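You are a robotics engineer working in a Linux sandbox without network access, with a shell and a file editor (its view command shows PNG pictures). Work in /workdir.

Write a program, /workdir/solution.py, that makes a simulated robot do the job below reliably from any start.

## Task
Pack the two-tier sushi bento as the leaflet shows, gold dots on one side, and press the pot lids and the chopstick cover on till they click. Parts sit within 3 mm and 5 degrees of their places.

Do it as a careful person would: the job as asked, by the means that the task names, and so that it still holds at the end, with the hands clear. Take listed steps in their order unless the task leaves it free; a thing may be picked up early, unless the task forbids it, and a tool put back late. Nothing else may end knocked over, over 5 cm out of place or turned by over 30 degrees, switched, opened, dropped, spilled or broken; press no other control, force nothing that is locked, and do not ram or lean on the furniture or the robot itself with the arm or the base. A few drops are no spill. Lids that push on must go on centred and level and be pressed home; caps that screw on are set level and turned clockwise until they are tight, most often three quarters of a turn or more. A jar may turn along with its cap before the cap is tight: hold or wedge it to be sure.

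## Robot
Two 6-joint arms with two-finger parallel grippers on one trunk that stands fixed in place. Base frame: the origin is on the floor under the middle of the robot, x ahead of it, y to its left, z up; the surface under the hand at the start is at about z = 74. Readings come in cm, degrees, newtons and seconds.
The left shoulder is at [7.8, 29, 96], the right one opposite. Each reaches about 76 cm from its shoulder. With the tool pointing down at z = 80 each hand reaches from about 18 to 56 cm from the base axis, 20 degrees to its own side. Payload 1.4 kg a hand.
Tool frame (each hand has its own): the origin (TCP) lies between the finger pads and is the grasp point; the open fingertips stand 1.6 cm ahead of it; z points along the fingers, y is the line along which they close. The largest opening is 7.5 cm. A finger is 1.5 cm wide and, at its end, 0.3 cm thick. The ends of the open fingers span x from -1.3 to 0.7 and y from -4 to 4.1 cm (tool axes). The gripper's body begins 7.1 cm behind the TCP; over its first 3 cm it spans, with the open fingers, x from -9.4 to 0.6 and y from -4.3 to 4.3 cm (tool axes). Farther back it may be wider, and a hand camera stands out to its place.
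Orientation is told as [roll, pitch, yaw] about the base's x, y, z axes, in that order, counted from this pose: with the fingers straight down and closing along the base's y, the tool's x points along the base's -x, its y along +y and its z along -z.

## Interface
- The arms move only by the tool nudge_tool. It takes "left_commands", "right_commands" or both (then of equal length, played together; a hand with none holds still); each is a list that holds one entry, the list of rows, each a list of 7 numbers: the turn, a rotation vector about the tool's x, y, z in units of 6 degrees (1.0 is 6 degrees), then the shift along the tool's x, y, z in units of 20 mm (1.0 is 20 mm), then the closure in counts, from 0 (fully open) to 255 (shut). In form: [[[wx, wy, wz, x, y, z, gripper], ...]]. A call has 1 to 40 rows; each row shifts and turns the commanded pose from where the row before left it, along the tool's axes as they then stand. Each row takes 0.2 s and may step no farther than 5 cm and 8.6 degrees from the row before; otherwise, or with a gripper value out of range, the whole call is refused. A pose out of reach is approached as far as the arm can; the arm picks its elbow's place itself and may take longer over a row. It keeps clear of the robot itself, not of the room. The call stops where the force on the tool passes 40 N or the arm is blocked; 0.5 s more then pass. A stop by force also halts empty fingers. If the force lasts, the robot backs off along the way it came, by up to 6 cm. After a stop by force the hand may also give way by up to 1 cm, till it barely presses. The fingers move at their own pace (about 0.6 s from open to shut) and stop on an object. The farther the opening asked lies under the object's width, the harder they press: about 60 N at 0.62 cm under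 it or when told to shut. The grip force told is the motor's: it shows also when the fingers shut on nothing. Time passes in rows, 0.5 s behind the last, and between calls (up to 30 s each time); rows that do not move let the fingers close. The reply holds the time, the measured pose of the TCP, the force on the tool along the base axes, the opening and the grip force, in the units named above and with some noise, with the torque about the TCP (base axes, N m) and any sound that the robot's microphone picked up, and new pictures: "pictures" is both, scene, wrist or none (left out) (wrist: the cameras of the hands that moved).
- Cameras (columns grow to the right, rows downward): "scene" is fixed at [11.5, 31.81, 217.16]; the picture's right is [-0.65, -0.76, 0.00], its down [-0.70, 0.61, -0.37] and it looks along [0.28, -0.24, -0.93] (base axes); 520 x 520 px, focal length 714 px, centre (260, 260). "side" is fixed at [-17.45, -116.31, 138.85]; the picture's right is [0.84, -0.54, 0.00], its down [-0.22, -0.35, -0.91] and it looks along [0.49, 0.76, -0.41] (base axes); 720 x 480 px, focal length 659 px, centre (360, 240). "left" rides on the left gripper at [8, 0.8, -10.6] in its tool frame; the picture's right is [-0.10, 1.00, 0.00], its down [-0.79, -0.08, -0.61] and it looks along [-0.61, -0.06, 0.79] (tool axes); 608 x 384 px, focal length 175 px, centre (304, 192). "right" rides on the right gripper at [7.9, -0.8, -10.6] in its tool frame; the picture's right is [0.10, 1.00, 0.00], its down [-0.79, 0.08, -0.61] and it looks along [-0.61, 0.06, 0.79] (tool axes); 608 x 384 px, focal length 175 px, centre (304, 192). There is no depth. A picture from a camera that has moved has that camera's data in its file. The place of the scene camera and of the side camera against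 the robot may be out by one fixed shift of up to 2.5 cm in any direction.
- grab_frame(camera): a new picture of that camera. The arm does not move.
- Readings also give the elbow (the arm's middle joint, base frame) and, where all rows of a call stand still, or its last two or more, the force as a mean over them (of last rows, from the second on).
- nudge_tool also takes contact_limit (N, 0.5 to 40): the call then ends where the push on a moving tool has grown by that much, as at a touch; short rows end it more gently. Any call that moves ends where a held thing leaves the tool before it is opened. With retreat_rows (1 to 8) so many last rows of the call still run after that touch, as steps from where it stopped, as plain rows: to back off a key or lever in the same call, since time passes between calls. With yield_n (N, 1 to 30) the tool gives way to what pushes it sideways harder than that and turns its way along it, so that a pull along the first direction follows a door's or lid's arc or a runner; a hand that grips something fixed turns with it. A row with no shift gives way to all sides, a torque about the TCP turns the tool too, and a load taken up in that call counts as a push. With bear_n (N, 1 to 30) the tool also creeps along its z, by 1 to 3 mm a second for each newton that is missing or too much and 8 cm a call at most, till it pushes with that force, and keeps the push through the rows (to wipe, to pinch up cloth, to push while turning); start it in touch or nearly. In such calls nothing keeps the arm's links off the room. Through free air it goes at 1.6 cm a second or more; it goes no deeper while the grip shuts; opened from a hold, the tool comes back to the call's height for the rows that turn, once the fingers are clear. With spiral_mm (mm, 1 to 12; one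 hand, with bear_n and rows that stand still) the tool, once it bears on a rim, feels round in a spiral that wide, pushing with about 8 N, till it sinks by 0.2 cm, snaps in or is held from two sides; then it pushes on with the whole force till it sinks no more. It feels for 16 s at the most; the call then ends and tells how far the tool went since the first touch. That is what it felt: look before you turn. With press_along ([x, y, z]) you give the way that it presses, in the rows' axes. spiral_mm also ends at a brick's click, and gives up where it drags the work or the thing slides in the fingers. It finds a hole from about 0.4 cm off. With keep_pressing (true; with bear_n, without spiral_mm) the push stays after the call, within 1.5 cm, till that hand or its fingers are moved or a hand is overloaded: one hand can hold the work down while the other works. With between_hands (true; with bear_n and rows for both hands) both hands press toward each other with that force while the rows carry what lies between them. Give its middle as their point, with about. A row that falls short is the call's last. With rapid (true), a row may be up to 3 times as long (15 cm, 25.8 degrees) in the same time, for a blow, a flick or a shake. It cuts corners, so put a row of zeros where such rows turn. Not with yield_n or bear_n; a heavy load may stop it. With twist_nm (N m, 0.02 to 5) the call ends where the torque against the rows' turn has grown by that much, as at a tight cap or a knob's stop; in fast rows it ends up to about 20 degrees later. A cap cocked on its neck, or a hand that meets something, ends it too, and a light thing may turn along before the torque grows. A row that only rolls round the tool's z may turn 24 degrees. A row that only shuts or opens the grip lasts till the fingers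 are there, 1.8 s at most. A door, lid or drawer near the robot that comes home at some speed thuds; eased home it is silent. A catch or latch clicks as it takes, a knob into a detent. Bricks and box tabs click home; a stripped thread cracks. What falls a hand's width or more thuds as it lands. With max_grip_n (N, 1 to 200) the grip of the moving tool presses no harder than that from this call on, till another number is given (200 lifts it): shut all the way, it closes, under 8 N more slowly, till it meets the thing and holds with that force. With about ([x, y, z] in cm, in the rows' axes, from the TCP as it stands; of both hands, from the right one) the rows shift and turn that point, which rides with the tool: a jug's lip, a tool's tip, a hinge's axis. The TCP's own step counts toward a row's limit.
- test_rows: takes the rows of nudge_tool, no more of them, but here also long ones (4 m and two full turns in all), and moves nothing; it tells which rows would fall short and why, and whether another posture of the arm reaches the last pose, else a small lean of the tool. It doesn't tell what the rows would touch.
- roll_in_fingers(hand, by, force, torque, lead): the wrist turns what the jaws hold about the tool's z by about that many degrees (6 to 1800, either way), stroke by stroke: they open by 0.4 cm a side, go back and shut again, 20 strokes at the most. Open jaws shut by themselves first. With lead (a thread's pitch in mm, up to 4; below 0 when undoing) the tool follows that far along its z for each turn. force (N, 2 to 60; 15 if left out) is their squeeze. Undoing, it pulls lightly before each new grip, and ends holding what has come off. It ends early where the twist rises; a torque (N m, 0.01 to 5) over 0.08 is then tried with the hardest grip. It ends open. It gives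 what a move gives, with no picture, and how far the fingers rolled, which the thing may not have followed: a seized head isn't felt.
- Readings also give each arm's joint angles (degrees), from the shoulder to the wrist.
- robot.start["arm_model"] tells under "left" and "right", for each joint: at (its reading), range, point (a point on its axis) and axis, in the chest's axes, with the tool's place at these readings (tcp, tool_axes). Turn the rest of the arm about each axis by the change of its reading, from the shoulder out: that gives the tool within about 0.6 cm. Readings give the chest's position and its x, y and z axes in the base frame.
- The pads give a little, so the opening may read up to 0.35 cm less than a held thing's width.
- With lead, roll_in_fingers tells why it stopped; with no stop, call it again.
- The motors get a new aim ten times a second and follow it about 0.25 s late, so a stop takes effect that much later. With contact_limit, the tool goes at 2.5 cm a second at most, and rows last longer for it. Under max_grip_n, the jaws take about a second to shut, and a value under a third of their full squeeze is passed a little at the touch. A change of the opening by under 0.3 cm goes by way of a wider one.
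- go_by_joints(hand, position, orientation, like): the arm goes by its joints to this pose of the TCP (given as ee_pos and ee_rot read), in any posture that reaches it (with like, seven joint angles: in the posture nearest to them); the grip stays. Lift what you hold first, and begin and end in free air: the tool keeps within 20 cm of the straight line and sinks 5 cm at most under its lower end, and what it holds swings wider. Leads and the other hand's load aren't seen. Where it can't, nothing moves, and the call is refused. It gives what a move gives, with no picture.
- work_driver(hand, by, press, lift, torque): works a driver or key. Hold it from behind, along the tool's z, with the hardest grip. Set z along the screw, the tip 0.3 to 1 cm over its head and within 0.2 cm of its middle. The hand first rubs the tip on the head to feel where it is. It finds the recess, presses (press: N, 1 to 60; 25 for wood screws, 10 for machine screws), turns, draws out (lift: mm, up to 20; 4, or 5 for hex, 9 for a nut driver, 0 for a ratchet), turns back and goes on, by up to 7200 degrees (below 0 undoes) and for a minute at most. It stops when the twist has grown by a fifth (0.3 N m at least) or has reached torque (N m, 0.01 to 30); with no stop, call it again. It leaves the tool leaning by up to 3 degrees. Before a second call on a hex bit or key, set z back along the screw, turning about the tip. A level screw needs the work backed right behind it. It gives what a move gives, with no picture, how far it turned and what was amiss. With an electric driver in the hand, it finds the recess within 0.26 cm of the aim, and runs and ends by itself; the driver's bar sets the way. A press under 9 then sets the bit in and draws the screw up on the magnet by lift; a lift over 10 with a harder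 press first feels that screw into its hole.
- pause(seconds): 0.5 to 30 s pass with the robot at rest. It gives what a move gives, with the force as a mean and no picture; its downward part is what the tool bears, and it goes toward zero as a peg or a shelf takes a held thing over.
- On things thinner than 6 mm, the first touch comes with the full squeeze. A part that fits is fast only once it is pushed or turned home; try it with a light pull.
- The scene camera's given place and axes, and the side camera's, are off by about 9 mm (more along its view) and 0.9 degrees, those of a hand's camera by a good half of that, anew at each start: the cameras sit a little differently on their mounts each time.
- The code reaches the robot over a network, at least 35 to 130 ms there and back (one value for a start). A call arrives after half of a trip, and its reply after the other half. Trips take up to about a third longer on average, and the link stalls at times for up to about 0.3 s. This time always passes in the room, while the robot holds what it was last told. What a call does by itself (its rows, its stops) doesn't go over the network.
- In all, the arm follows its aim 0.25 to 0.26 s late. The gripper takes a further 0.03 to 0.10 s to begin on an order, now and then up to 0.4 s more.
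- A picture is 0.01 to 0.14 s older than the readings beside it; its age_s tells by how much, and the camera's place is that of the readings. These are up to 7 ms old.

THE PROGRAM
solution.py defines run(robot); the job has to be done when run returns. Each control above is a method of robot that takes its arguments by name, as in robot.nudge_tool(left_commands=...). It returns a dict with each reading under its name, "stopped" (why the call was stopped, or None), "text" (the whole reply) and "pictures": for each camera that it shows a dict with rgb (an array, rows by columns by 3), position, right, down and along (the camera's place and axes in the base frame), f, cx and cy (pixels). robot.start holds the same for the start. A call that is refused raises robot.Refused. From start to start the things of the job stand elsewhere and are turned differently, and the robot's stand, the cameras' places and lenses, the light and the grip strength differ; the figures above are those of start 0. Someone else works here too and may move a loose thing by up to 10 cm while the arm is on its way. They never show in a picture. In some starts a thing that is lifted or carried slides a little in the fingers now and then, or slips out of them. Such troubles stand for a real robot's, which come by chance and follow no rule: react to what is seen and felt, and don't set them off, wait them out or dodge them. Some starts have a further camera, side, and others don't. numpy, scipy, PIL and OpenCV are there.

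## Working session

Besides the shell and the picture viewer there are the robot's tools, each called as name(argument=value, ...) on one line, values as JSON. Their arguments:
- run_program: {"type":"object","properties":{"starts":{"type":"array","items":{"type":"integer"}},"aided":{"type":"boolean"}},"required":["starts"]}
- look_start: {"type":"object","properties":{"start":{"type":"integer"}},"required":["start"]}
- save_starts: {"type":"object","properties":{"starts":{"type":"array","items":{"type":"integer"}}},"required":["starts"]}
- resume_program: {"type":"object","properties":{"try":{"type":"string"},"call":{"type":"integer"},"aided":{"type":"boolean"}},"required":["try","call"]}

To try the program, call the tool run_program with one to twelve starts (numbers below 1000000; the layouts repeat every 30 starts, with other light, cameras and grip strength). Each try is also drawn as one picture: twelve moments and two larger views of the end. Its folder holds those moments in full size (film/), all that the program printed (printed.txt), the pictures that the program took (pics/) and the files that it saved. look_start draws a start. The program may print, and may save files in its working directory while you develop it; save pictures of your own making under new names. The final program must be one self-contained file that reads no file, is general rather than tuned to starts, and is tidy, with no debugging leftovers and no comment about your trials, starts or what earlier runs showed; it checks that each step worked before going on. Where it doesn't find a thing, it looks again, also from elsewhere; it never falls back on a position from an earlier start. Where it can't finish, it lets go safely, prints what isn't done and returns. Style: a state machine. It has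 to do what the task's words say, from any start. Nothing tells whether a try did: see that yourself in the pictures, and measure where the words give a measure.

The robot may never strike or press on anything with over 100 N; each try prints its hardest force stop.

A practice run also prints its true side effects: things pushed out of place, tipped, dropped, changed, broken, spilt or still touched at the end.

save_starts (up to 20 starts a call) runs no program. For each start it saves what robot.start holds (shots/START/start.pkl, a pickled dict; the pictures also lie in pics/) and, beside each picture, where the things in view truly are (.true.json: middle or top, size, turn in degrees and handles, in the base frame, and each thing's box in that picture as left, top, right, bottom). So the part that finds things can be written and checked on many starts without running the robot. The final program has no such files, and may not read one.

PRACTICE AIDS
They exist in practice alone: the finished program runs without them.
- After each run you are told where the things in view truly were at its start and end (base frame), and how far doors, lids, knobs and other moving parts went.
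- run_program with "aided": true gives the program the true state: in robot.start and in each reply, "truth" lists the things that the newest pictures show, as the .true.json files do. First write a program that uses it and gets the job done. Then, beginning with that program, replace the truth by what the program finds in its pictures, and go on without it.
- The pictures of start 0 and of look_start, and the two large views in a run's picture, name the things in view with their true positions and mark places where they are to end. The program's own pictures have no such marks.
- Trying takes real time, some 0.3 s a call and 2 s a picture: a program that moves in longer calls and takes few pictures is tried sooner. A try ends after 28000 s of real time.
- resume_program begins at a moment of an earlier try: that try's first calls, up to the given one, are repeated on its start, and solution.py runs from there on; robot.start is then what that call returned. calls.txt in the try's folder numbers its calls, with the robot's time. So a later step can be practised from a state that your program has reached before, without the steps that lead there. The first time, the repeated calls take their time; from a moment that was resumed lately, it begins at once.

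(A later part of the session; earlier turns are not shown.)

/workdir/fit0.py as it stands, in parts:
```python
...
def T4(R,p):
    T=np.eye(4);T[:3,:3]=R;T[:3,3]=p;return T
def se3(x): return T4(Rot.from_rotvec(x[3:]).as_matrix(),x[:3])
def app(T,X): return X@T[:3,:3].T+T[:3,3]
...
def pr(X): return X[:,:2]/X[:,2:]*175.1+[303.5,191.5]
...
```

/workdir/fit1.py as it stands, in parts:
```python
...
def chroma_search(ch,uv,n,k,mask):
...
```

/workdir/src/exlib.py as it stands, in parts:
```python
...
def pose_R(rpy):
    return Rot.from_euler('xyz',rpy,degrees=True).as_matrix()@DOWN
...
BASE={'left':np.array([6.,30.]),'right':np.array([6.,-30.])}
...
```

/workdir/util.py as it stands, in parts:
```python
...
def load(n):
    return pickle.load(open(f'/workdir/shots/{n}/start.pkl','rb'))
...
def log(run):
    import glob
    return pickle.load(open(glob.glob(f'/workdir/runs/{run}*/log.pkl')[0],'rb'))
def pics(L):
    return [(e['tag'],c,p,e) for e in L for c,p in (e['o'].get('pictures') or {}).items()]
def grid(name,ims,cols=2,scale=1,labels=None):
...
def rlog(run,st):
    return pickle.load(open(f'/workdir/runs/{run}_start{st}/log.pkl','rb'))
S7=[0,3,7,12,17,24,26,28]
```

View /workdir/v/a.png

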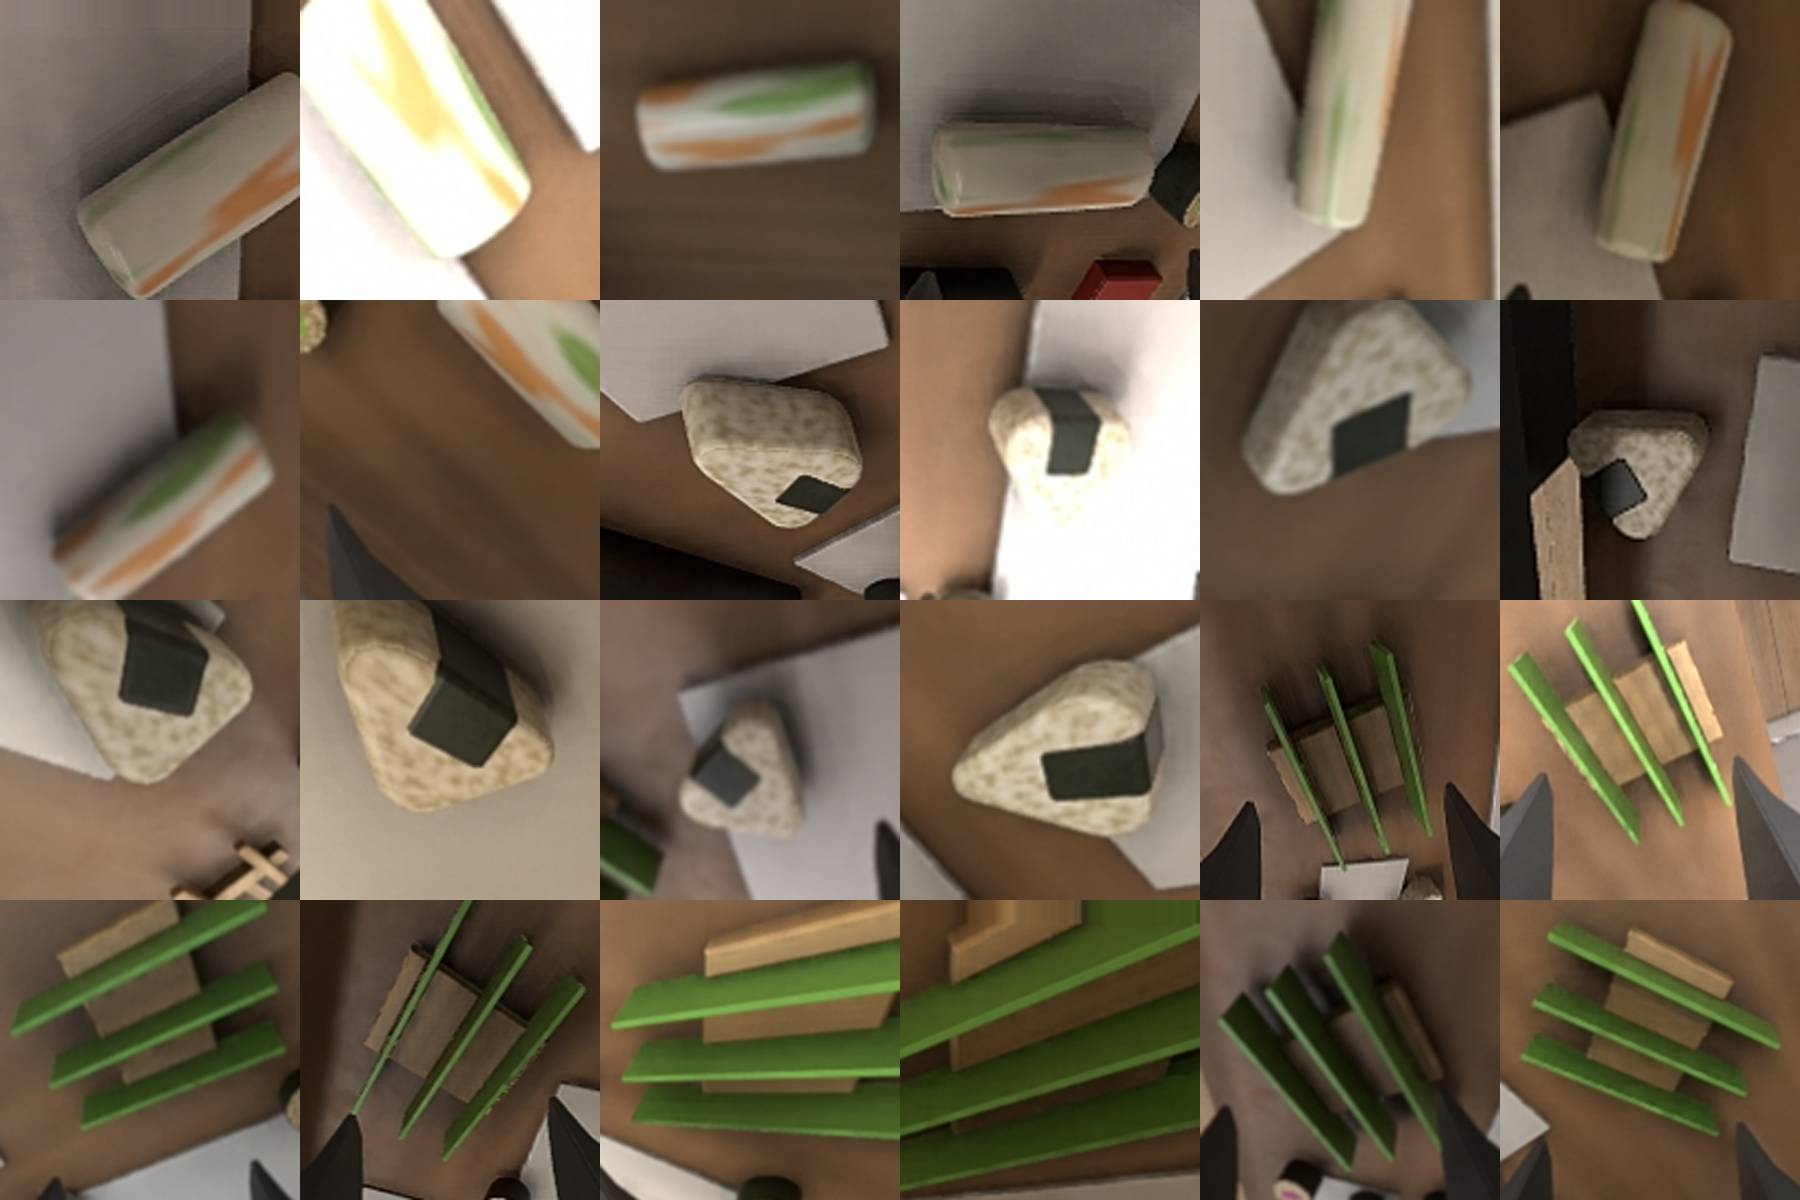

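```bash
cd /workdir && cat > fing.py <<'E'
# fit 3D finger contours + mounts
from fit1 import *
import scipy.sparse as sp
Rn=np.array([[0.0967,0.9953,0],[-0.7871,0.0764,-0.6121],[-0.6092,0.0593,0.7908]]).T; Rn=Rot.from_matrix(Rn).as_matrix()
T0=T4(Rn,[7.95,-0.78,-10.6])
# rows: pixel at open, pixel at w=2.49 (start 28 left, mirrored)
obs={'Ao':[((260.3,172),(290.7,174.3)),((247,191.5),(281,194)),((203,229),(249,232)),((195,237),(242,241)),((176,268),(232,272))],
 'Ai':[((263,172.5),(293,175)),((263.8,183),(292.7,185)),((259.5,215),(289.5,217)),((253.3,257),(285.3,259))],
 'Bo':[((355,180),(325.5,177.6)),((370,201),(336,198.5)),((421,251),(377,248)),((430,265),(384,262))],
 'Bi':[((351.6,180.3),(322.8,178)),((349.2,189),(321,187)),((348.2,210),(320.2,208)),((350,282),(320,280))]}
V={}
for k,l in obs.items():
    s=-1 if k[0]=='A' else 1; V[k]=[]
    for a,b in l:
        f=lambda X:np.r_[pr(app(np.linalg.inv(T0),X[None]+[0,s*3.75,0]))[0]-a,pr(app(np.linalg.inv(T0),X[None]+[0,s*1.245,0]))[0]-b]
        V[k].append(least_squares(f,np.zeros(3)).x)
    V[k]=np.array(V[k]); print(k,np.round(V[k],2).tolist())
cams=[]
for st in S7:
    P=pics(rlog('007',st))
    for h in ('right','left'):
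        fl=(lambda i:i[:,::-1]) if h=='left' else (lambda i:i)
        m=np.mean([p['rgb'].astype(np.float32) for t,c,p,e in P if t=='cal' and c==h],0)
        cams.append([(fl(m),7.5,1.)]+[(fl(p['rgb']).astype(np.float32),e['o'][h+'_width'],.4) for t,c,p,e in P if t=='grip' and c==h][:3])
for n in range(40):
    if n in S7: continue
    s=load(n)['pictures']
    cams.append([(s['right']['rgb'].astype(np.float32),7.5,.3)]); cams.append([(s['left']['rgb'][:,::-1].astype(np.float32),7.5,.3)])
cams=[[(cv2.GaussianBlur(np.ascontiguousarray(i).sum(2)/3,(0,0),.6),w,wt) for i,w,wt in c] for c in cams]
keys=list(V); X=np.vstack([V[k] for k in keys]); seg=[];o=0
for k in keys:
    for i in range(len(V[k])-1):
        n=max(3,int(np.linalg.norm(V[k][i]-V[k][i+1])/.15))
        for t in (np.arange(n)+.5)/n: seg.append((o+i,t,-1 if k[0]=='A' else 1,1 if k in('Ao','Bi') else -1,k[1]=='i'))
    o+=len(V[k])
seg=np.array(seg); I=seg[:,0].astype(int); t=seg[:,1:2]
def pts(X,m,w,dt=0):
    Q=X[I]*(1-t-dt)+X[I+1]*(t+dt)+np.outer(seg[:,2],[0,w/2,0]); return pr(app(np.linalg.inv(T0@se3(m)),Q))
def normals(X,m,w):
    uv=pts(X,m,w); d=pts(X,m,w,.01)-uv; d/=np.linalg.norm(d,axis=1)[:,None]; return uv,np.c_[-d[:,1],d[:,0]]*seg[:,3:4]
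M=np.zeros((len(cams),6)); ones=np.ones((384,608),np.uint8)
G=np.stack(np.meshgrid(*[np.arange(-1.8,1.81,.15)]*3),-1).reshape(-1,3)
for i,c in enumerate(cams):
    im=np.log(cv2.GaussianBlur(c[0][0],(0,0),1.5)+15); uv,n=normals(X,M[i],7.5); Q=app(np.linalg.inv(T0),X[I]*(1-t)+X[I+1]*t+np.outer(seg[:,2],[0,3.75,0]))[::3]; n=n[::3]
    Y=Q[None]-G[:,None]; U=(Y[...,:2]/Y[...,2:]*175.1+[303.5,191.5]).astype(np.float32); n=n.astype(np.float32)*3
    sm=lambda U:cv2.remap(im,U[...,0],U[...,1],1)
    M[i,:3]=G[np.clip(sm(U+n)-sm(U-n),-.3,.3).mean(1).argmax()]
X0=X.copy()
for k in (6,4,3,2,2,2):
    D=[]
    for i,c in enumerate(cams):
        for im,w,wt in c:
            uv,n=normals(X,M[i],w); off,g,m=chroma_search(im,uv,n,k,ones); m&=g>8
            if w<7: m&=(uv[:,1]<250)&((seg[:,4]==0)|(w>1))
            D.append((i,w,wt*m,uv+n*off[:,None],n))
    nx=X.size
    def f(x):
        Xn=x[:nx].reshape(-1,3); Mn=x[nx:].reshape(-1,6); R=[]
        for i,w,wt,uv,n in D:
            r=((pts(Xn,Mn[i],w)-uv)*n).sum(1); R.append(wt*np.sign(r)*np.sqrt(np.log1p((r/(k/5))**2)))
        return np.r_[np.concatenate(R),(Xn-X0).ravel()/.6,(Mn/[.4,.4,.8,.01,.01,.01]).ravel()]
    x=np.r_[X.ravel(),M.ravel()]
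    for it in range(3):
        r=f(x); J=sp.lil_matrix((len(r),len(x))); cols=[]
        for j in range(nx): d=np.zeros(len(x)); d[j]=1e-4; cols.append(sp.csc_matrix(((f(x+d)-r)/1e-4)[:,None]))
        own=np.r_[np.concatenate([np.full(len(I),d[0]) for d in D]),np.full(nx,-1),np.repeat(np.arange(len(M)),6)]; mm=own>=0; rows=[];cc=[];vv=[]
        for j in range(6): d=np.zeros(len(x)); d[nx+j::6]=1e-5; v=(f(x+d)-r)/1e-5; rows.append(np.nonzero(mm)[0]); cc.append(own[mm]*6+j); vv.append(v[mm])
        J=sp.hstack(cols+[sp.csc_matrix((np.concatenate(vv),(np.concatenate(rows),np.concatenate(cc))),shape=(len(r),6*len(M)))]).tocsc()
        x=x-.7*np.linalg.solve((J.T@J).toarray(),J.T@r)
    X=x[:nx].reshape(-1,3); M=x[nx:].reshape(-1,6)
    print(k,[round(float(np.median(np.abs(((pts(X,M[i],w)-uv)*n).sum(1)[wt>0]))),2) for i,w,wt,uv,n in D[:16]])
print(np.round(X,2).tolist()); print(np.round(np.c_[M[:16,:3],np.degrees(M[:16,3:])],2)); print('mean',M.mean(0),'sd',M.std(0),np.abs(M).max(0))
pickle.dump((X,M),open('v/fing.pkl','wb'))
E
time python fing.py
```

```text
Ao [[0.09, 0.16, 1.8], [-0.34, -0.42, -0.37], [-0.11, -1.82, -4.23], [-0.35, -2.12, -4.64], [-0.24, -2.07, -6.44]]
Ai [[-0.03, 0.35, 1.92], [-1.04, 0.39, 1.86], [-2.86, 0.33, -0.24], [-4.84, 0.26, -2.9]]
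Bo [[0.18, 0.57, 1.61], [0.14, 1.08, -0.98], [0.11, 2.75, -4.96], [-0.06, 2.95, -5.67]]
Bi [[-0.07, 0.41, 1.9], [-0.88, 0.37, 1.71], [-2.4, 0.45, 0.66], [-6.35, 0.72, -3.73]]
6 [0.09, 0.65, 0.5, 0.25, 0.11, 0.61, 0.47, 0.22, 0.1, 0.63, 0.95, 0.45, 0.08, 0.48, 0.68, 0.24]
4 [0.09, 0.66, 0.43, 0.23, 0.09, 0.57, 0.45, 0.23, 0.1, 0.52, 0.81, 0.41, 0.08, 0.44, 0.68, 0.24]
3 [0.08, 0.67, 0.39, 0.22, 0.08, 0.57, 0.47, 0.23, 0.09, 0.49, 0.76, 0.4, 0.07, 0.42, 0.7, 0.24]
2 [0.09, 0.66, 0.34, 0.19, 0.08, 0.62, 0.45, 0.23, 0.09, 0.4, 0.76, 0.38, 0.07, 0.41, 0.69, 0.24]
2 [0.09, 0.66, 0.32, 0.18, 0.08, 0.65, 0.46, 0.23, 0.09, 0.35, 0.77, 0.4, 0.07, 0.43, 0.69, 0.22]
2 [0.09, 0.69, 0.31, 0.2, 0.08, 0.67, 0.45, 0.23, 0.09, 0.34, 0.77, 0.39, 0.07, 0.44, 0.69, 0.22]
[[0.63, -0.01, 1.88], [0.64, -0.58, -1.23], [0.65, -2.04, -4.73], [0.4, -2.31, -5.02], [0.39, -2.32, -6.45], [-0.03, 0.04, 1.83], [-0.7, 0.04, 1.84], [-1.9, 0.08, 0.21], [-4.75, -0.12, -2.93], [0.62, 0.26, 1.51], [0.6, 0.76, -1.18], [0.7, 2.38, -5.39], [0.49, 2.6, -6.0], [-0.06, 0.11, 1.65], [-0.62, 0.12, 1.62], [-1.83, 0.12, 0.29], [-5.87, 0.38, -4.16]]
[[-0.15  0.35 -1.08  0.11 -0.03 -0.42]
 [-0.04 -0.25 -0.55 -0.05 -0.19 -0.56]
 [-0.09 -0.01 -0.13 -0.02  0.12 -0.2 ]
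 [-0.18  0.54  0.35 -0.48 -0.2   0.24]
 [ 0.51  0.12  0.34  0.03  0.59 -0.48]
 [-0.09  0.61 -0.18 -0.25 -0.09 -0.07]
 [-0.01  0.04 -0.31  0.75 -0.04  0.13]
 [ 0.14  0.16  0.56  0.02 -0.08  0.07]
 [-0.13  0.34  0.26  0.13  0.24  0.1 ]
 [ 0.39  0.24  0.23 -0.36 -0.05  0.01]
 [-0.34 -0.15  0.5  -0.35  0.57  0.17]
 [ 0.03  0.28  1.19  0.24 -0.23 -0.1 ]
 [ 0.14  0.39  0.05  0.53  0.18 -0.13]
 [-0.27 -0.53  1.42  0.15 -0.31 -0.07]
 [-0.42 -0.11  0.37  0.02 -0.4   0.25]
 [-0.33 -0.23 -0.56 -0.08  0.3  -0.04]]
mean [ 0.06790978  0.0174585   0.16062424  0.00006712  0.0009792  -0.0000743 ] sd [0.2635281  0.27856219 0.61256304 0.00425702 0.00389626 0.00444129] [0.75149281 0.67313143 1.62651549 0.01306529 0.01035839 0.01115649]
real	0m16.761s
user	0m16.277s
sys	0m0.964s
```

```bash
cd /workdir && python - <<'E'
s=open('fing.py').read()
s=s.replace("keys=list(V);","""V['Bo']=np.array([[.65,.15,1.6],[.65,.68,-1.2],[.65,2.1,-4.8]]);V['Bi']=np.array([[0,0.02,1.65],[-.65,0.02,1.65],[-1.85,.03,.25],[-4.6,.2,-2.8]])
V['Ao']=V['Bo']*[1,-1,1];V['Ai']=V['Bi']*[1,-1,1]
keys=list(V);""")
s=s.replace("(Xn-X0).ravel()/.6,(Mn/[.4,.4,.8,.01,.01,.01]).ravel()]","(Xn-X0).ravel()/.6+((Xn-np.roll(Xn,7,0)*[1,-1,1]).ravel()*100),(Mn/[.3,.3,.6,.007,.007,.007]).ravel()*2]")
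s=s.replace("[:3])\nfor n","[1:3])\nfor n").replace("for k in (6,4,3,2,2,2)","for k in (6,4,3,2,2,2,2,2,2)")
open('fing.py','w').write(s)
E
python fing.py | tail -22
```

```text
2 [0.06, 0.27, 0.09, 0.06, 0.1, 0.07, 0.09, 0.15, 0.16, 0.05, 0.2, 0.13, 0.05, 0.16, 0.14, 0.05]
2 [0.06, 0.27, 0.09, 0.06, 0.1, 0.07, 0.09, 0.15, 0.16, 0.05, 0.2, 0.13, 0.05, 0.17, 0.14, 0.05]
2 [0.06, 0.27, 0.08, 0.05, 0.1, 0.07, 0.09, 0.14, 0.16, 0.05, 0.19, 0.13, 0.05, 0.16, 0.14, 0.05]
2 [0.06, 0.27, 0.08, 0.06, 0.1, 0.07, 0.09, 0.14, 0.16, 0.05, 0.2, 0.13, 0.05, 0.16, 0.14, 0.05]
[[0.6, -0.25, 1.62], [0.61, -0.75, -1.19], [0.62, -2.2, -4.65], [0.05, -0.02, 1.52], [-0.52, -0.03, 1.52], [-1.75, -0.02, 0.08], [-4.48, -0.21, -2.88], [0.6, 0.26, 1.62], [0.61, 0.75, -1.19], [0.62, 2.2, -4.66], [0.05, 0.02, 1.51], [-0.52, 0.04, 1.52], [-1.75, 0.02, 0.08], [-4.48, 0.21, -2.88]]
[[-0.17  0.29 -1.3  -0.08 -0.24 -0.32]
 [-0.11 -0.29 -0.76 -0.12 -0.24 -0.5 ]
 [-0.12 -0.01 -0.33  0.11 -0.06 -0.15]
 [-0.27  0.55  0.14 -0.42 -0.19  0.19]
 [ 0.53  0.14  0.14  0.21  0.19 -0.42]
 [-0.16  0.62 -0.38 -0.14 -0.14 -0.09]
 [-0.04 -0.01 -0.51  0.58 -0.24  0.17]
 [ 0.02  0.12  0.34 -0.16  0.05 -0.04]
 [-0.15  0.33  0.06  0.11  0.01  0.13]
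 [ 0.3   0.25  0.03 -0.2  -0.05 -0.08]
 [-0.37 -0.13  0.3  -0.13  0.36  0.24]
 [-0.06  0.27  0.97  0.15 -0.22 -0.14]
 [ 0.11  0.35 -0.16  0.36  0.01 -0.11]
 [-0.34 -0.53  1.22  0.26 -0.38 -0.05]
 [-0.52 -0.11  0.16  0.09 -0.35  0.22]
 [-0.38 -0.25 -0.77 -0.05  0.17  0.  ]]
mean [-0.00264497 -0.00119155 -0.00036241  0.0000606  -0.00017201 -0.00033051] sd [0.24826987 0.27319399 0.52405969 0.00243946 0.00237241 0.00231728] [0.6124443  0.64848925 1.32570618 0.01018513 0.00663771 0.00870592]
```

```bash
mkdir -p /workdir/m && cd /workdir && cat > m/a_geometry.py <<'E'
"""Packs the two-tier sushi bento as the leaflet shows.

The program keeps a model of the table: every part has a pose with an uncertainty, and so have the
arms' joint errors and the cameras' mounts. Each picture corrects that model through the outlines of
the parts. A state machine takes the leaflet's steps in order; for each one it looks, plans a grasp,
carries the part, aligns it by sight, sets it in and checks the result.

Lengths are in cm and angles in degrees, but for rotation vectors, which are in radians.
"""
import math
from collections import namedtuple
from enum import Enum, auto

import cv2
import numpy as np
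from scipy.spatial import ConvexHull
from scipy.spatial.transform import Rotation

TABLE = 74.0
DEG = math.pi / 180
UP = np.array([0.0, 0.0, 1.0])


# ---------------------------------------------------------------------------------------- poses

def shift(x=0.0, y=0.0, z=0.0):
    pose = np.eye(4)
    pose[:3, 3] = x, y, z
    return pose


def turn(axis, degrees):
    """The pose that turns about 'x', 'y' or 'z'; an array of angles gives an array of poses."""
    angle = np.radians(degrees)
    i, j = {'x': (1, 2), 'y': (2, 0), 'z': (0, 1)}[axis]
    pose = np.tile(np.eye(4), np.shape(angle) + (1, 1))
    pose[..., i, i] = pose[..., j, j] = np.cos(angle)
    pose[..., j, i] = np.sin(angle)
    pose[..., i, j] = -np.sin(angle)
    return pose


def upright(x, y, z, yaw=0.0):
    return shift(x, y, z) @ turn('z', yaw)


def pose_of(step):
    """The pose of a step: a shift followed by a rotation vector."""
    pose = shift(*step[:3])
    pose[:3, :3] = cv2.Rodrigues(np.array(step[3:], float))[0]
    return pose


def step_of(pose):
    return np.r_[pose[:3, 3], Rotation.from_matrix(pose[:3, :3]).as_rotvec()]


def inverse(pose):
    result = np.zeros_like(pose)
    result[..., :3, :3] = np.swapaxes(pose[..., :3, :3], -1, -2)
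    result[..., :3, 3:] = -result[..., :3, :3] @ pose[..., :3, 3:]
    result[..., 3, 3] = 1
    return result


def place(pose, points):
    """Points given in the pose's frame, in the frame that the pose is given in."""
    return points @ np.swapaxes(pose[..., :3, :3], -1, -2) + pose[..., None, :3, 3]


def adjoint(pose):
    """Carries a small step from the pose's own axes to the outer ones."""
    result = np.zeros((6, 6))
    result[:3, :3] = result[3:, 3:] = pose[:3, :3]
    result[:3, 3:] = np.cross(pose[:3, 3], pose[:3, :3].T).T
    return result


def yaw_of(pose):
    return math.degrees(math.atan2(pose[1, 0] - pose[0, 1], pose[0, 0] + pose[1, 1]))


def lean_of(pose):
    return math.degrees(math.acos(np.clip(pose[2, 2], -1, 1)))


def wrap(angle, period=360):
    return (angle + period / 2) % period - period / 2


def norm(vectors):
    return np.linalg.norm(vectors, axis=-1)


def spread(along, up, lean, yaw):
    """Standard deviations of a pose: sideways, upward, in lean and in yaw."""
    return np.array([along, along, up, lean * DEG, lean * DEG, yaw * DEG])


# ----------------------------------------------------------------------------------- kinematics

DOWN = turn('y', 180)
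SHOULDER_OUT, SHOULDER_HEIGHT = 2.0, 96.0
UPPER_ARM, FOREARM, FOREARM_BEND, WRIST = 26.4, 25.224, 13.76, 7.39
HAND = np.array([4.4, 0.0, 16.64])


def forward(foot, q):
    """The tool's pose at joint angles q, and the step that a turn of each joint gives."""
    links = [(shift(*foot, SHOULDER_HEIGHT), 'z', q[0]), (shift(SHOULDER_OUT), 'y', q[1]),
             (shift(z=UPPER_ARM), 'y', q[2]), (shift(z=FOREARM), 'y', q[3]),
             (shift(z=WRIST) @ DOWN, 'x', q[4]), (np.eye(4), 'z', q[5])]
    pose, twists = np.eye(4), []
    for link, axis, angle in links:
        pose = pose @ link @ turn(axis, angle)
        direction = pose[:3, 'xyz'.index(axis)]
        twists.append(np.r_[np.cross(pose[:3, 3], direction), direction])
    return pose @ DOWN @ shift(*HAND), np.array(twists).T


def wrist_coordinates(foot, pose):
    """Azimuth, radius and height of the wrist, and the tool's outward tilt, side tilt and spin."""
    wrist = pose[..., :3, 3] - pose[..., :3, :3] @ HAND
    dx, dy = wrist[..., 0] - foot[0], wrist[..., 1] - foot[1]
    azimuth = np.degrees(np.arctan2(dy, dx))
    local = turn('z', -azimuth) @ pose
    tilt = np.degrees(np.arctan2(local[..., 0, 2], -local[..., 2, 2]))
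    side = np.degrees(np.arcsin(np.clip(local[..., 1, 2], -1, 1)))
    rest = turn('x', -side) @ turn('y', tilt) @ local @ DOWN
    spin = np.degrees(np.arctan2(rest[..., 1, 0], rest[..., 0, 0]))
    return np.stack([azimuth, np.hypot(dx, dy), wrist[..., 2], tilt, side, spin], -1)


def wrist_pose(foot, coordinates):
    azimuth, radius, height, tilt, side, spin = coordinates
    return (shift(*foot, height) @ turn('z', azimuth) @ shift(radius) @ turn('y', -tilt)
            @ turn('x', side) @ turn('z', spin) @ DOWN @ shift(*HAND))


def backward(foot, pose):
    """The joint angles for a pose of the tool, and how far the arm is stretched for it."""
    azimuth, radius, height, tilt, side, spin = np.moveaxis(wrist_coordinates(foot, pose), -1, 0)
    out = radius - SHOULDER_OUT - WRIST * np.sin(tilt * DEG)
    up = height - SHOULDER_HEIGHT + WRIST * np.cos(tilt * DEG)
    stretch = np.hypot(out, up)
    elbow = np.arccos(np.clip((stretch ** 2 - UPPER_ARM ** 2 - FOREARM ** 2) / (2 * UPPER_ARM * FOREARM), -1, 1))
    shoulder = np.arctan2(out, up) - np.arctan2(FOREARM * np.sin(elbow), UPPER_ARM + FOREARM * np.cos(elbow))
    q = [azimuth, shoulder / DEG, elbow / DEG, 180 - tilt - (shoulder + elbow) / DEG, side, spin]
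    return np.stack(q, -1), stretch
E
cat > t1.py <<'E'
import fit1
from util import *
exec(open('m/a_geometry.py').read())
L=rlog('007',3)
for e in L[5:60:9]:
  for h in ('left','right'):
    o=e['o']; T=np.eye(4); T[:3,:3]=fit1.pose_R(o[h+'_ee_rot']); T[:3,3]=o[h+'_ee_pos']; foot=fit1.BASE[h]
    q,D=backward(foot,T); T2,J=forward(foot,q)
    print(h,np.round(q,1),o[h+'_joint angles'],np.abs(T2-T).max().round(5),np.abs(wrist_pose(foot,wrist_coordinates(foot,T))-T).max().round(5))
E
python t1.py
```

```text
left [ 41.6 -12.3  96.9  95.3   0.3 -11.7] [-41.6, -12.2, 0.0, 110.6, 81.6, 90.3, -11.7] 0.0 0.0
right [ 19.9  44.1  57.2  80.3 -11.5  58.2] [19.9, 44.2, 0.0, 70.9, 66.5, 101.6, -58.2] 0.0 0.0
left [ 41.6 -12.3  96.9  95.4   0.3 -11.7] [-41.6, -12.3, 0.0, 110.7, 81.6, 90.3, -11.7] 0.0 0.0
right [ 33.  -21.4 139.5  23.5  -9.3  43. ] [33.0, -21.5, 0.0, 153.2, 9.8, 99.3, -43.1] 0.0 0.0
left [ 41.6 -12.3  96.9  95.4   0.3 -11.7] [-41.6, -12.3, 0.0, 110.7, 81.6, 90.3, -11.7] 0.0 0.0
right [-18.8  47.8  47.7  69.2  -0.1  21.3] [-18.8, 47.7, 0.0, 61.6, 55.3, 90.2, -21.3] 0.0 0.0
left [-33.6  23.3  89.7  69.   11.7  -0.5] [33.6, 23.4, 0.0, 103.4, 55.3, 101.7, -0.5] 0.0 0.0
right [-47.3  -8.3  94.6  94.1  -0.3  17.7] [-47.3, -8.4, 0.0, 108.4, 80.3, 90.3, -17.7] 0.0 0.0
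left [-46.9  46.   64.4  30.2  12.7  35.4] [46.9, 46.0, 0.0, 78.1, 16.5, 102.8, 35.5] 0.0 0.0
right [-47.4  -8.4  94.6  94.   -0.3  17.7] [-47.4, -8.4, 0.0, 108.3, 80.3, 90.3, -17.7] 0.0 0.0
left [-32.9  14.1 112.3  14.3  -3.7  68.8] [32.9, 14.2, 0.0, 126.1, 0.5, 86.2, 68.8] 0.0 0.0
right [-47.4  -8.4  94.5  94.1  -0.3  17.7] [-47.4, -8.4, 0.0, 108.2, 80.4, 90.3, -17.7] 0.0 0.0
left [-12.9  16.2  98.3  38.8 -17.2  34.3] [12.9, 16.3, 0.0, 112.1, 25.0, 72.8, 34.3] 0.0 0.0
right [-47.4  -8.6  94.5  94.1  -0.2  17.6] [-47.4, -8.5, 0.0, 108.2, 80.4, 90.2, -17.7] 0.0 0.0
```

```bash
cd /workdir && cat > m/b_parts.py <<'E'


# --------------------------------------------------------------------------------------- solids

class Solid:
    """The convex hull of some points."""

    def __init__(self, points):
        hull = ConvexHull(points)
        self.points = hull.points[hull.vertices]
        self.centre = self.points.mean(0)
        self.radius = norm(self.points - self.centre).max()
        self.planes = np.unique(hull.equations.round(5) + 0.0, axis=0)
        edges = [(np.delete(corners, k), face, other)
                 for face, corners in enumerate(hull.simplices) for k, other in enumerate(hull.neighbors[face])
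                 if face < other and hull.equations[face, :3] @ hull.equations[other, :3] < 0.99999]
        self.edges = np.array([hull.points[ends] for ends, _, _ in edges])
        self.sides = np.array([hull.equations[[face, other]] for _, face, other in edges])

    def silhouette(self, eye):
        facing = self.sides[..., :3] @ eye + self.sides[..., 3] > 0
        return self.edges[facing[:, 0] != facing[:, 1]]

    def distance(self, points):
        return (points @ self.planes[:, :3].T + self.planes[:, 3]).max(-1)

    def hides(self, eye, points, margin):
        """Which of the points it covers, seen from the eye."""
        start = self.planes[:, :3] @ eye + self.planes[:, 3] - margin
        slope = (points - eye) @ self.planes[:, :3].T
        crossing = -start / np.where(np.abs(slope) < 1e-9, 1e-9, slope)
        enter = np.where(slope < 0, crossing, 0).max(1)
        return enter < np.where(slope < 0, 1, crossing).min(1).clip(max=1)


def rectangle(length, width, x=0.0, y=0.0):
    return np.array([[-1, -1], [1, -1], [1, 1], [-1, 1]]) * [length / 2, width / 2] + [x, y]


def circle(radius, x=0.0, y=0.0, corners=24):
    angle = np.arange(corners) * 2 * math.pi / corners
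    return np.c_[np.cos(angle), np.sin(angle)] * radius * (1 + 3.3 / corners ** 2) + [x, y]


def rounded(polygon, radius, corners=16):
    """A convex polygon grown by a radius."""
    points = (np.asarray(polygon)[:, None] + circle(radius, corners=corners)).reshape(-1, 2)
    return points[ConvexHull(points).vertices]


def layers(*levels):
    """The solid through outlines at several heights."""
    return Solid(np.vstack([np.c_[outline, np.full(len(outline), z)] for outline, z in levels]))


def prism(outline, bottom, top):
    return layers((outline, bottom), (outline, top))


def moved(solid, pose):
    return Solid(place(pose, solid.points))


# ---------------------------------------------------------------------------------------- parts

# An outline is a solid whose silhouette shows these colours inside, between two heights.
Outline = namedtuple('Outline', 'solid colours low high', defaults=(-99, 99))
# A patch is a piece of a part's ground plan, less a hole, that shows these colours at these
# heights (or, if not wanted, does not).
Patch = namedtuple('Patch', 'colours heights area hole wanted', defaults=(None, True))
# period: the turn that leaves a part as it was; 0 for a round part.
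Kind = namedtuple('Kind', 'name plan height period outlines blocks patches')

BLACK, RED = ('black', 'glare'), ('red', 'pink')
FILLINGS = ('carrot', 'avocado', 'cabbage')
TIER_PLAN = rounded(rectangle(19.6, 13.1), 0.2, 8)
WALL, FLOOR, FOOT = 0.3, 0.3, 0.6
BLACK_HEIGHT, RED_HEIGHT, LID_PLATE = 4.2, 4.8, 0.9


def plain(colours, plan, heights, rim=1.0):
    """The patches of a part of one colour."""
    return [Patch(colours, heights, plan), Patch(colours, heights, rounded(plan, rim + 0.2), rounded(plan, 0.2), False)]


def tier_kind(name, colours, height, base):
    walls = [prism(rectangle(20, WALL, y=y), base, height) for y in (-6.6, 6.6)]
    walls += [prism(rectangle(WALL, 13.5, x=x), base, height) for x in (-9.85, 9.85)]
    dot = moved(prism(circle(0.8), 0, 0.02), shift(0, -6.75, (height + base) / 2) @ turn('x', 90))
    outlines = [Outline(prism(TIER_PLAN, base, height), colours, height - 0.1), Outline(dot, ('gold',))]
    return Kind(name, TIER_PLAN, height, 360, outlines, walls + [prism(rectangle(20, 13.5), 0, base + FLOOR)],
                plain(colours, TIER_PLAN, (base, height)))


def lid_kind():
    plate = prism(TIER_PLAN, FOOT, LID_PLATE)
    fittings = [prism(rectangle(0.3, 4.0, x=x), LID_PLATE, 2.5) for x in (-9.1, 9.1)]
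    fittings += [prism(rectangle(1.0, 4.0, x=x), LID_PLATE, 2.0) for x in (-6.5, 6.5)]
    return Kind('lid', TIER_PLAN, 2.5, 180, [Outline(plate, BLACK, LID_PLATE - 0.1)], [plate] + fittings,
                plain(BLACK, TIER_PLAN, (LID_PLATE,)))


def block_kind(name, plan, height, period, colours, low=-99):
    body = prism(plan, 0, height)
    return Kind(name, plan, height, period, [Outline(body, colours, low)], [body], plain(colours, plan, (0, height)))


def maki_kind(filling):
    body = prism(circle(1.8), 0, 2.6)
    outlines = [Outline(prism(circle(1.68), 2.59, 2.6), ('rice', 'white')), Outline(body, ('nori',), high=2.4)]
    patches = [Patch((filling,), (2.6,), circle(0.5)), Patch(('rice', 'white'), (2.6,), circle(1.55), circle(0.95))]
    return Kind(filling + ' maki', circle(1.8), 2.6, 0, outlines, [prism(circle(1.8, corners=12), 0, 2.6)], patches)


def roll_kind():
    section = circle(1, corners=16) * [1.7, 1.5] + [0, 1.5]
    body = moved(layers((section, -4.3), (section, 4.3), ((section - [0, 1.5]) * .85 + [0, 1.5], -4.5),
                        ((section - [0, 1.5]) * .85 + [0, 1.5], 4.5)), turn('x', 90))
    colours = ('rice', 'carrot', 'avocado')
    return Kind('rice paper roll', rectangle(3.4, 9), 3.0, 180, [Outline(body, colours)], [body],
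                plain(colours, rectangle(3.2, 9), (1.5,)))


def ball_kind():
    plan = rounded([[-1.5, -1.4], [1.5, -1.4], [0, 1.4]], 1.0)
    body, band = prism(plan, 0, 2.6), rectangle(1.8, 2.0, y=-1.4)
    outlines = [Outline(body, ('rice',), 0.5), Outline(prism(band, 2.6, 2.62), ('nori', 'black'))]
    patches = [Patch(('rice', 'white'), (2.6,), plan, band), Patch(('nori', 'black'), (2.6,), band)]
    return Kind('rice ball', plan, 2.6, 360, outlines, [body], patches)


def chopstick_kind():
    plan = np.array([[-8.5, -0.33], [5.5, -0.3], [8.5, -0.15], [8.5, 0.15], [5.5, 0.3], [-8.5, 0.33]])
    return block_kind('chopstick', plan, 0.65, 360, ('wood',))


BLACK_TIER = tier_kind('black tier', BLACK, BLACK_HEIGHT, 0)
RED_TIER = tier_kind('red tier', RED, RED_HEIGHT, FOOT)
LID = lid_kind()
COVER = block_kind('chopstick cover', rectangle(19, 4.8), 1.5, 180, RED, 1.4)
DIVIDER = block_kind('divider', rectangle(12.5, 0.3), 3.1, 180, ('green',))
MAKI = {filling: maki_kind(filling) for filling in FILLINGS}
ROLL, BALL, CHOPSTICK = roll_kind(), ball_kind(), chopstick_kind()
CHILLI_POT = block_kind('chilli pot', circle(1.7), 2.2, 0, RED, 0.5)
PEANUT_POT = block_kind('peanut pot', circle(1.7), 2.2, 0, ('gold',), 0.5)
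POT_LID = block_kind('pot lid', circle(1.95), 0.7, 0, ('white', 'mat'), 0.5)

# The edges of a finger as its camera sees them, with y counted outward from the gripping face.
FINGER_BACK = np.array([[0.6, 0.26, 1.62], [0.61, 0.75, -1.19], [0.62, 2.2, -4.66]])
FINGER_FACE = np.array([[0.05, 0.02, 1.52], [-0.52, 0.04, 1.52], [-1.75, 0.02, 0.08], [-4.48, 0.21, -2.88]])
E
cat > m/c_vision.py <<'E'


# -------------------------------------------------------------------------------------- colours

# For each colour, in a picture balanced to white paper and to the table's brightness: the mean and
# the spread of log brightness, of log red over green and of log green over blue, and how common it is.
COLOURS = {
    'table': (4.70, 0.22, 0.24, 0.35, 0.06, 0.07, 30),
    'black': (3.60, 0.01, 0.01, 0.45, 0.06, 0.06, 5),
    'glare': (4.50, 0.0, 0.0, 0.35, 0.04, 0.04, 1),
    'red': (4.85, 1.00, 0.12, 0.40, 0.25, 0.12, 4),
    'pink': (5.20, 0.50, 0.02, 0.25, 0.18, 0.05, 0.5),
    'green': (4.50, -0.40, 0.75, 0.45, 0.15, 0.22, 1),
    'nori': (3.80, -0.03, 0.18, 0.35, 0.08, 0.10, 0.5),
    'rice': (5.20, 0.06, 0.17, 0.25, 0.05, 0.08, 1),
    'mat': (5.15, 0.0, 0.0, 0.22, 0.025, 0.03, 5),
    'white': (5.45, 0.01, 0.02, 0.12, 0.03, 0.04, 1),
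    'gold': (5.10, 0.30, 1.30, 0.35, 0.12, 0.40, 0.5),
    'wood': (5.25, 0.20, 0.34, 0.18, 0.05, 0.08, 1),
    'carrot': (5.35, 0.42, 0.62, 0.20, 0.14, 0.22, 0.3),
    'avocado': (5.20, -0.17, 0.70, 0.22, 0.10, 0.25, 0.3),
    'cabbage': (5.15, 0.90, -0.60, 0.25, 0.35, 0.28, 0.3),
}
TABLE_LEVEL, SHADES = 85.0, 64


def tones(rgb):
    logs = np.log(rgb + 10.0)
    return np.stack([logs.max(-1), logs[..., 0] - logs[..., 1], logs[..., 1] - logs[..., 2]], -1)


def colour_table():
    """How likely each colour is, for each cell of a grid over the square roots of r, g and b."""
    levels = ((np.arange(SHADES) + 0.5) * 18 / SHADES) ** 2
    grid = tones(np.stack(np.meshgrid(levels, levels, levels, indexing='ij'), -1).reshape(-1, 3))
    odds = {name: share / np.prod(sigma) * (1 + (((grid - (a, b, c)) / sigma) ** 2).sum(1) / 8) ** -5.5
            for name, (a, b, c, *sigma, share) in COLOURS.items()}
    total = sum(odds.values()) + 0.5
    return {name: (value / total).astype(np.float32) for name, value in odds.items()}


COLOUR_TABLE = colour_table()


def balanced(rgb):
    """The picture with white paper grey and the table at its usual brightness."""
    pixels = rgb[::3, ::3].reshape(-1, 3).astype(np.float32)
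    tone = tones(pixels)
    grey = pixels[(np.abs(tone[:, 1:] - 0.06).max(1) < 0.17) & (pixels.max(1) < 250) & (pixels[:, 1] > 70)]
    gain = np.ones(3, np.float32)
    if len(grey) > 200:
        white = np.median(grey[grey[:, 1] >= np.percentile(grey[:, 1], 80)], 0)
        gain = white[1] / white
    tone = tones(pixels * gain)
    wood = pixels[(np.abs(tone[:, 1:] - (0.22, 0.24)).max(1) < 0.09) & (pixels[:, 1] > 30)]
    if len(wood) > 200:
        gain = gain * TABLE_LEVEL / np.median(wood[:, 1])
    return rgb.astype(np.float32) * gain.astype(np.float32)


def sample(image, pixels, outside=0.0):
    pixels = np.clip(pixels, -1000, 5000).astype(np.float32)
    return cv2.remap(image, pixels[..., 0], pixels[..., 1], cv2.INTER_LINEAR, borderValue=outside)


class View:
    """A picture. pose is where its camera was; clear is 1 where the gripper is not in the way."""

    def __init__(self, picture, pose):
        self.rgb = cv2.GaussianBlur(balanced(picture['rgb']), (0, 0), 0.5)
        self.focal = picture['f']
        self.centre = np.array([picture['cx'], picture['cy']]) - 0.5
        self.pose = pose
        self.clear = np.zeros(self.rgb.shape[:2], np.float32)
        self.clear[2:-2, 2:-2] = 1
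        shade = np.minimum(np.sqrt(self.rgb) * (SHADES / 18), SHADES - 1).astype(np.int32)
        self.cell = (shade[..., 0] * SHADES + shade[..., 1]) * SHADES + shade[..., 2]
        self.maps = {}

    def shows(self, colours):
        """How likely each pixel is to have one of the colours."""
        if colours not in self.maps:
            self.maps[colours] = sum(COLOUR_TABLE[name][self.cell] for name in colours)
        return self.maps[colours]

    def pixels(self, points):
        """The pixels of points given in the camera's frame."""
        return points[..., :2] / np.maximum(points[..., 2:], 1e-3) * self.focal + self.centre

    def project(self, points):
        return self.pixels(place(inverse(self.pose), points))

    def cover(self, points, grow):
        """Marks the hull of these points, given in the camera's frame, as hidden."""
        hull = cv2.convexHull(np.clip(self.pixels(points), -3000, 3000).round().astype(np.int32))
        cv2.fillConvexPoly(self.clear, hull, 0)
        cv2.polylines(self.clear, [hull], True, 0, 2 * grow + 1)


# ------------------------------------------------------------------------------ fitting outlines

Fit = namedtuple('Fit', 'step information seen share')
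EDGE_NOISE, EDGE_BIAS = 0.6, 0.2


def outline_points(view, outline, relative):
    """Points along a silhouette, a few pixels apart, and for each the way along it, outside on its right."""
    eye = inverse(relative)[:3, 3]
    edges = outline.solid.silhouette(eye)
    height = edges[:, :, 2].mean(1)
    edges = edges[(height >= outline.low) & (height <= outline.high)]
    start, along = edges[:, 0], edges[:, 1] - edges[:, 0]
    across = np.cross(start - eye, along)
    spans = norm(across) / (norm(start - eye) * norm(start + along - eye)) * view.focal
    marks = np.r_[0, np.cumsum(spans)]
    at = np.arange(1.0, marks[-1], max(2.5, marks[-1] / 160))
    k = np.searchsorted(marks, at) - 1
    side = np.sign(((start - outline.solid.centre) * across).sum(1))
    return start[k] + along[k] * ((at - marks[k]) / spans[k])[:, None], along[k] * side[k, None]


def find_edges(view, colours, pixels, normals, reach):
    """Along each normal, how far off the colours end, and how sure that is."""
    offsets = np.arange(-reach - 2.5, reach + 2.6, 0.5)
    lines = pixels[:, None] + normals[:, None] * offsets[:, None]
    rgb, member = sample(view.rgb, lines), sample(view.shows(colours), lines)
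    change = rgb[:, 7:-3] - rgb[:, 3:-7]
    if colours in (BLACK, RED):
        change -= 0.75 * change.mean(2, keepdims=True)
    slope, offsets = norm(change), offsets[5:-5]
    member = (member[:, :-2] + member[:, 1:-1] + member[:, 2:]) / 3
    peak = slope >= cv2.dilate(slope, np.ones((1, 3), np.uint8))
    sure = peak * slope / (slope + 10) * np.clip(1.5 * member[:, :-8], 0, 1) * (1 - 0.8 * member[:, 8:])
    sure *= cv2.erode(sample(view.clear, lines), np.ones((1, 7), np.uint8))[:, 5:-5] > 0.99
    best = (sure * np.exp(-0.5 * (offsets / reach) ** 2)).argmax(1)
    rows = np.arange(len(best))
    weight = np.clip(slope - 0.6 * slope[rows, best, None], 0, None) + 1e-6
    weight *= np.abs(offsets - offsets[best, None]) <= 1.5
    return (weight * offsets).sum(1) / weight.sum(1), np.clip(3 * sure[rows, best] - 0.3, 0, 1)


def pixel_jacobian(view, relative, points, normals):
    """How far each point moves along its normal for a step of the part in its own axes."""
    seen = place(relative, points)
    gradient = np.c_[normals, -(normals * seen[:, :2]).sum(1) / seen[:, 2]] * view.focal / seen[:, 2:]
    gradient = gradient @ relative[:3, :3]
    return np.c_[gradient, np.cross(points, gradient)]


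def fit_outlines(view, contours, relative, prior, start, reaches):
    """Moves a part, from relative @ pose_of(start) in the camera's frame, till its outlines lie on the
    picture's edges. contours(pose) gives the colours, points and directions of each visible outline;
    prior is the covariance of the step. The edges of one outline may share a small bias."""
    step, stiffness = start, np.linalg.inv(prior)
    for reach in reaches:
        pose, found = relative @ pose_of(step), []
        for colours, points, along in contours(pose):
            pixels = view.pixels(place(pose, points))
            keep = (place(pose, points)[:, 2] > 2) & (sample(view.clear, pixels[None])[0] > 0.99)
            if keep.sum() < 3:
                continue
            points, pixels = points[keep], pixels[keep]
            normals = np.cross(place(pose, points), along[keep] @ pose[:3, :3].T)[:, :2]
            normals /= norm(normals)[:, None]
            offset, sure = find_edges(view, colours, pixels, normals, reach)
            angle = np.arctan2(normals[:, 1], normals[:, 0])[:, None]
            bias = np.c_[np.cos(angle * [0, 1, 2]), np.sin(angle * [1, 2])] * EDGE_BIAS
            found.append((points, normals, pixels + normals * offset[:, None], sure, bias))
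        if not found:
            return Fit(step, np.zeros((6, 6)), 0, 0.0)
        for scale in (reach / 2, reach / 3, reach / 4):
            pose = relative @ pose_of(step)
            information, pull, hits = np.zeros((6, 6)), np.zeros(6), []
            for points, normals, targets, sure, bias in found:
                miss = ((targets - view.pixels(place(pose, points))) * normals).sum(1)
                weight = sure / (1 + (miss / max(scale, 0.7)) ** 2) ** 2 / EDGE_NOISE ** 2
                columns = np.c_[pixel_jacobian(view, pose, points, normals), miss]
                shared = (bias.T * weight) @ columns
                sums = (columns.T * weight) @ columns - shared.T @ np.linalg.solve(
                    (bias.T * weight) @ bias + np.eye(5), shared)
                information += sums[:6, :6]
                pull += sums[:6, 6]
                hits.append(sure * (np.abs(miss) < 1.2))
            step = step_of(pose_of(step) @ pose_of(np.linalg.solve(information + stiffness, pull - stiffness @ step)))
    hits = np.concatenate(hits)
    return Fit(step, information, len(hits), hits.mean())


# ------------------------------------------------------------------------------ searching the table

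Hit = namedtuple('Hit', 'score x y yaw')


def ground_map(views, colours, heights, xs, ys):
    """For a grid over the table, how much each cell shows the colours at all these heights, and
    whether it was seen; the views count the more the finer they are."""
    total, weights = 0.0, 1e-9
    for view in views:
        member, weight = 1.0, 1.0
        for z in heights:
            origin = place(inverse(view.pose), np.array([[0, 0, z]]))[0].astype(np.float32)
            axes = view.pose[:3, :3].astype(np.float32)
            points = origin + xs[None, :, None] * axes[0] + ys[:, None, None] * axes[1]
            pixels = view.pixels(points)
            member = np.minimum(member, sample(view.shows(colours), pixels))
            weight = np.minimum(weight, sample(view.clear, pixels))
        weight = weight * view.focal ** 2 * (view.pose[2, 3] - z) / norm(points) ** 3
        total, weights = total + member * weight, weights + weight
    seen = np.minimum(weights / 8, 1)
    return (total / weights * seen).astype(np.float32), seen.astype(np.float32)


def stencil(patch, yaw, cell, half):
    """A patch, turned, as a filter on the grid."""
    mask = np.zeros((2 * half + 1, 2 * half + 1), np.uint8).repeat(4, 0).repeat(4, 1)
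    for polygon, value in ((patch.area, 255), (patch.hole, 0)):
        if polygon is not None:
            corners = (polygon @ turn('z', yaw)[:2, :2].T / cell + half) * 4 + 1.5
            cv2.fillPoly(mask, [(corners * 16).round().astype(np.int32)], value, shift=4)
    mask = cv2.resize(mask.astype(np.float32), None, fx=0.25, fy=0.25, interpolation=cv2.INTER_AREA)
    return mask / mask.sum()


def search(views, kind, floor, low, high, yaws=None, count=1):
    """The best places for a part that stands at this height with its middle between low and high."""
    size = max(norm(patch.area).max() for patch in kind.patches)
    cell = 0.45 if np.ptp(kind.plan, axis=0).min() > 4.5 and size > 8 else 0.22
    half = math.ceil(size / cell) + 1
    xs, ys = (np.arange(a - half * cell, b + (half + 1) * cell, cell, np.float32) for a, b in zip(low, high))
    maps = [ground_map(views, patch.colours, [floor + z for z in patch.heights], xs, ys) for patch in kind.patches]
    if yaws is None:
        yaws = np.arange(0, kind.period or 1, 50 / size)
    best, best_yaw = 0.0, 0.0
    for yaw in yaws:
        score = 1.0
        for patch, (member, seen) in zip(kind.patches, maps):
            mask = stencil(patch, yaw, cell, half)
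            member, seen = (cv2.matchTemplate(image, mask, cv2.TM_CCORR) for image in (member, seen))
            score = score * (member if patch.wanted else seen - member) / np.maximum(seen, 0.6)
        best, best_yaw = np.maximum(score, best), np.where(score > best, yaw, best_yaw)
    hits = []
    for _ in range(count):
        row, column = np.unravel_index(best.argmax(), best.shape)
        hits.append(Hit(float(best[row, column]), float(xs[column + half]), float(ys[row + half]), best_yaw[row, column]))
        taken = rounded(kind.plan, 1.0) @ turn('z', hits[-1].yaw)[:2, :2].T / cell + (column, row)
        cv2.fillPoly(best, [taken.round().astype(np.int32)], 0)
    return hits
E
cat > lib.py <<'E'
import glob,time,pickle,json
from util import load,truth,save,log,pics,grid,gam,rlog,S7
import numpy as np
np.set_printoptions(suppress=True,linewidth=220,precision=2)
exec(compile(''.join(open(f).read() for f in sorted(glob.glob('/workdir/m/*.py'))),'all','exec'))
TK={'black bento tier':BLACK_TIER,'red bento tier':RED_TIER,'bento divider':DIVIDER,'carrot maki':MAKI['carrot'],'avocado maki':MAKI['avocado'],'cabbage maki':MAKI['cabbage'],'rice paper roll':ROLL,'rice ball':BALL,'peanut sauce pot':PEANUT_POT,'chilli sauce pot':CHILLI_POT,'bento lid':LID}
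def campose(p):
    T=shift(*p['position']); T[:3,:3]=Rotation.from_matrix(np.array([p['right'],p['down'],p['along']]).T).as_matrix(); return T
PAL=dict(table=(110,80,50),black=(0,0,0),glare=(70,70,120),red=(220,0,0),pink=(255,130,130),green=(0,140,0),nori=(0,70,70),rice=(255,255,150),mat=(170,170,170),white=(255,255,255),gold=(255,200,0),wood=(0,200,255),carrot=(255,120,0),avocado=(140,255,0),cabbage=(255,0,255))
def classimg(v): return sum(v.shows((n,))[...,None]*np.float32(PAL[n]) for n in COLOURS)
E
cat > t1.py <<'E'
from lib import *
ims=[]
for st,k,c in ((3,0,'scene'),(12,0,'scene'),(24,0,'scene'),(0,9,'right'),(3,9,'left'),(7,9,'left'),(24,10,'left'),(26,8,'right'),(28,12,'right')):
    p=[p for t,cc,p,e in pics(rlog('007',st)) if cc==c][k]; v=View(p,campose(p)); ims.append(np.vstack([v.rgb,classimg(v)]) if c=='scene' else np.vstack([v.rgb[:260],classimg(v)[:260]]))
grid('a',ims[:3],3,1.15);grid('b',ims[3:],3)
E
time python t1.py
```

```text
real	0m3.597s
user	0m3.303s
sys	0m0.331s
```

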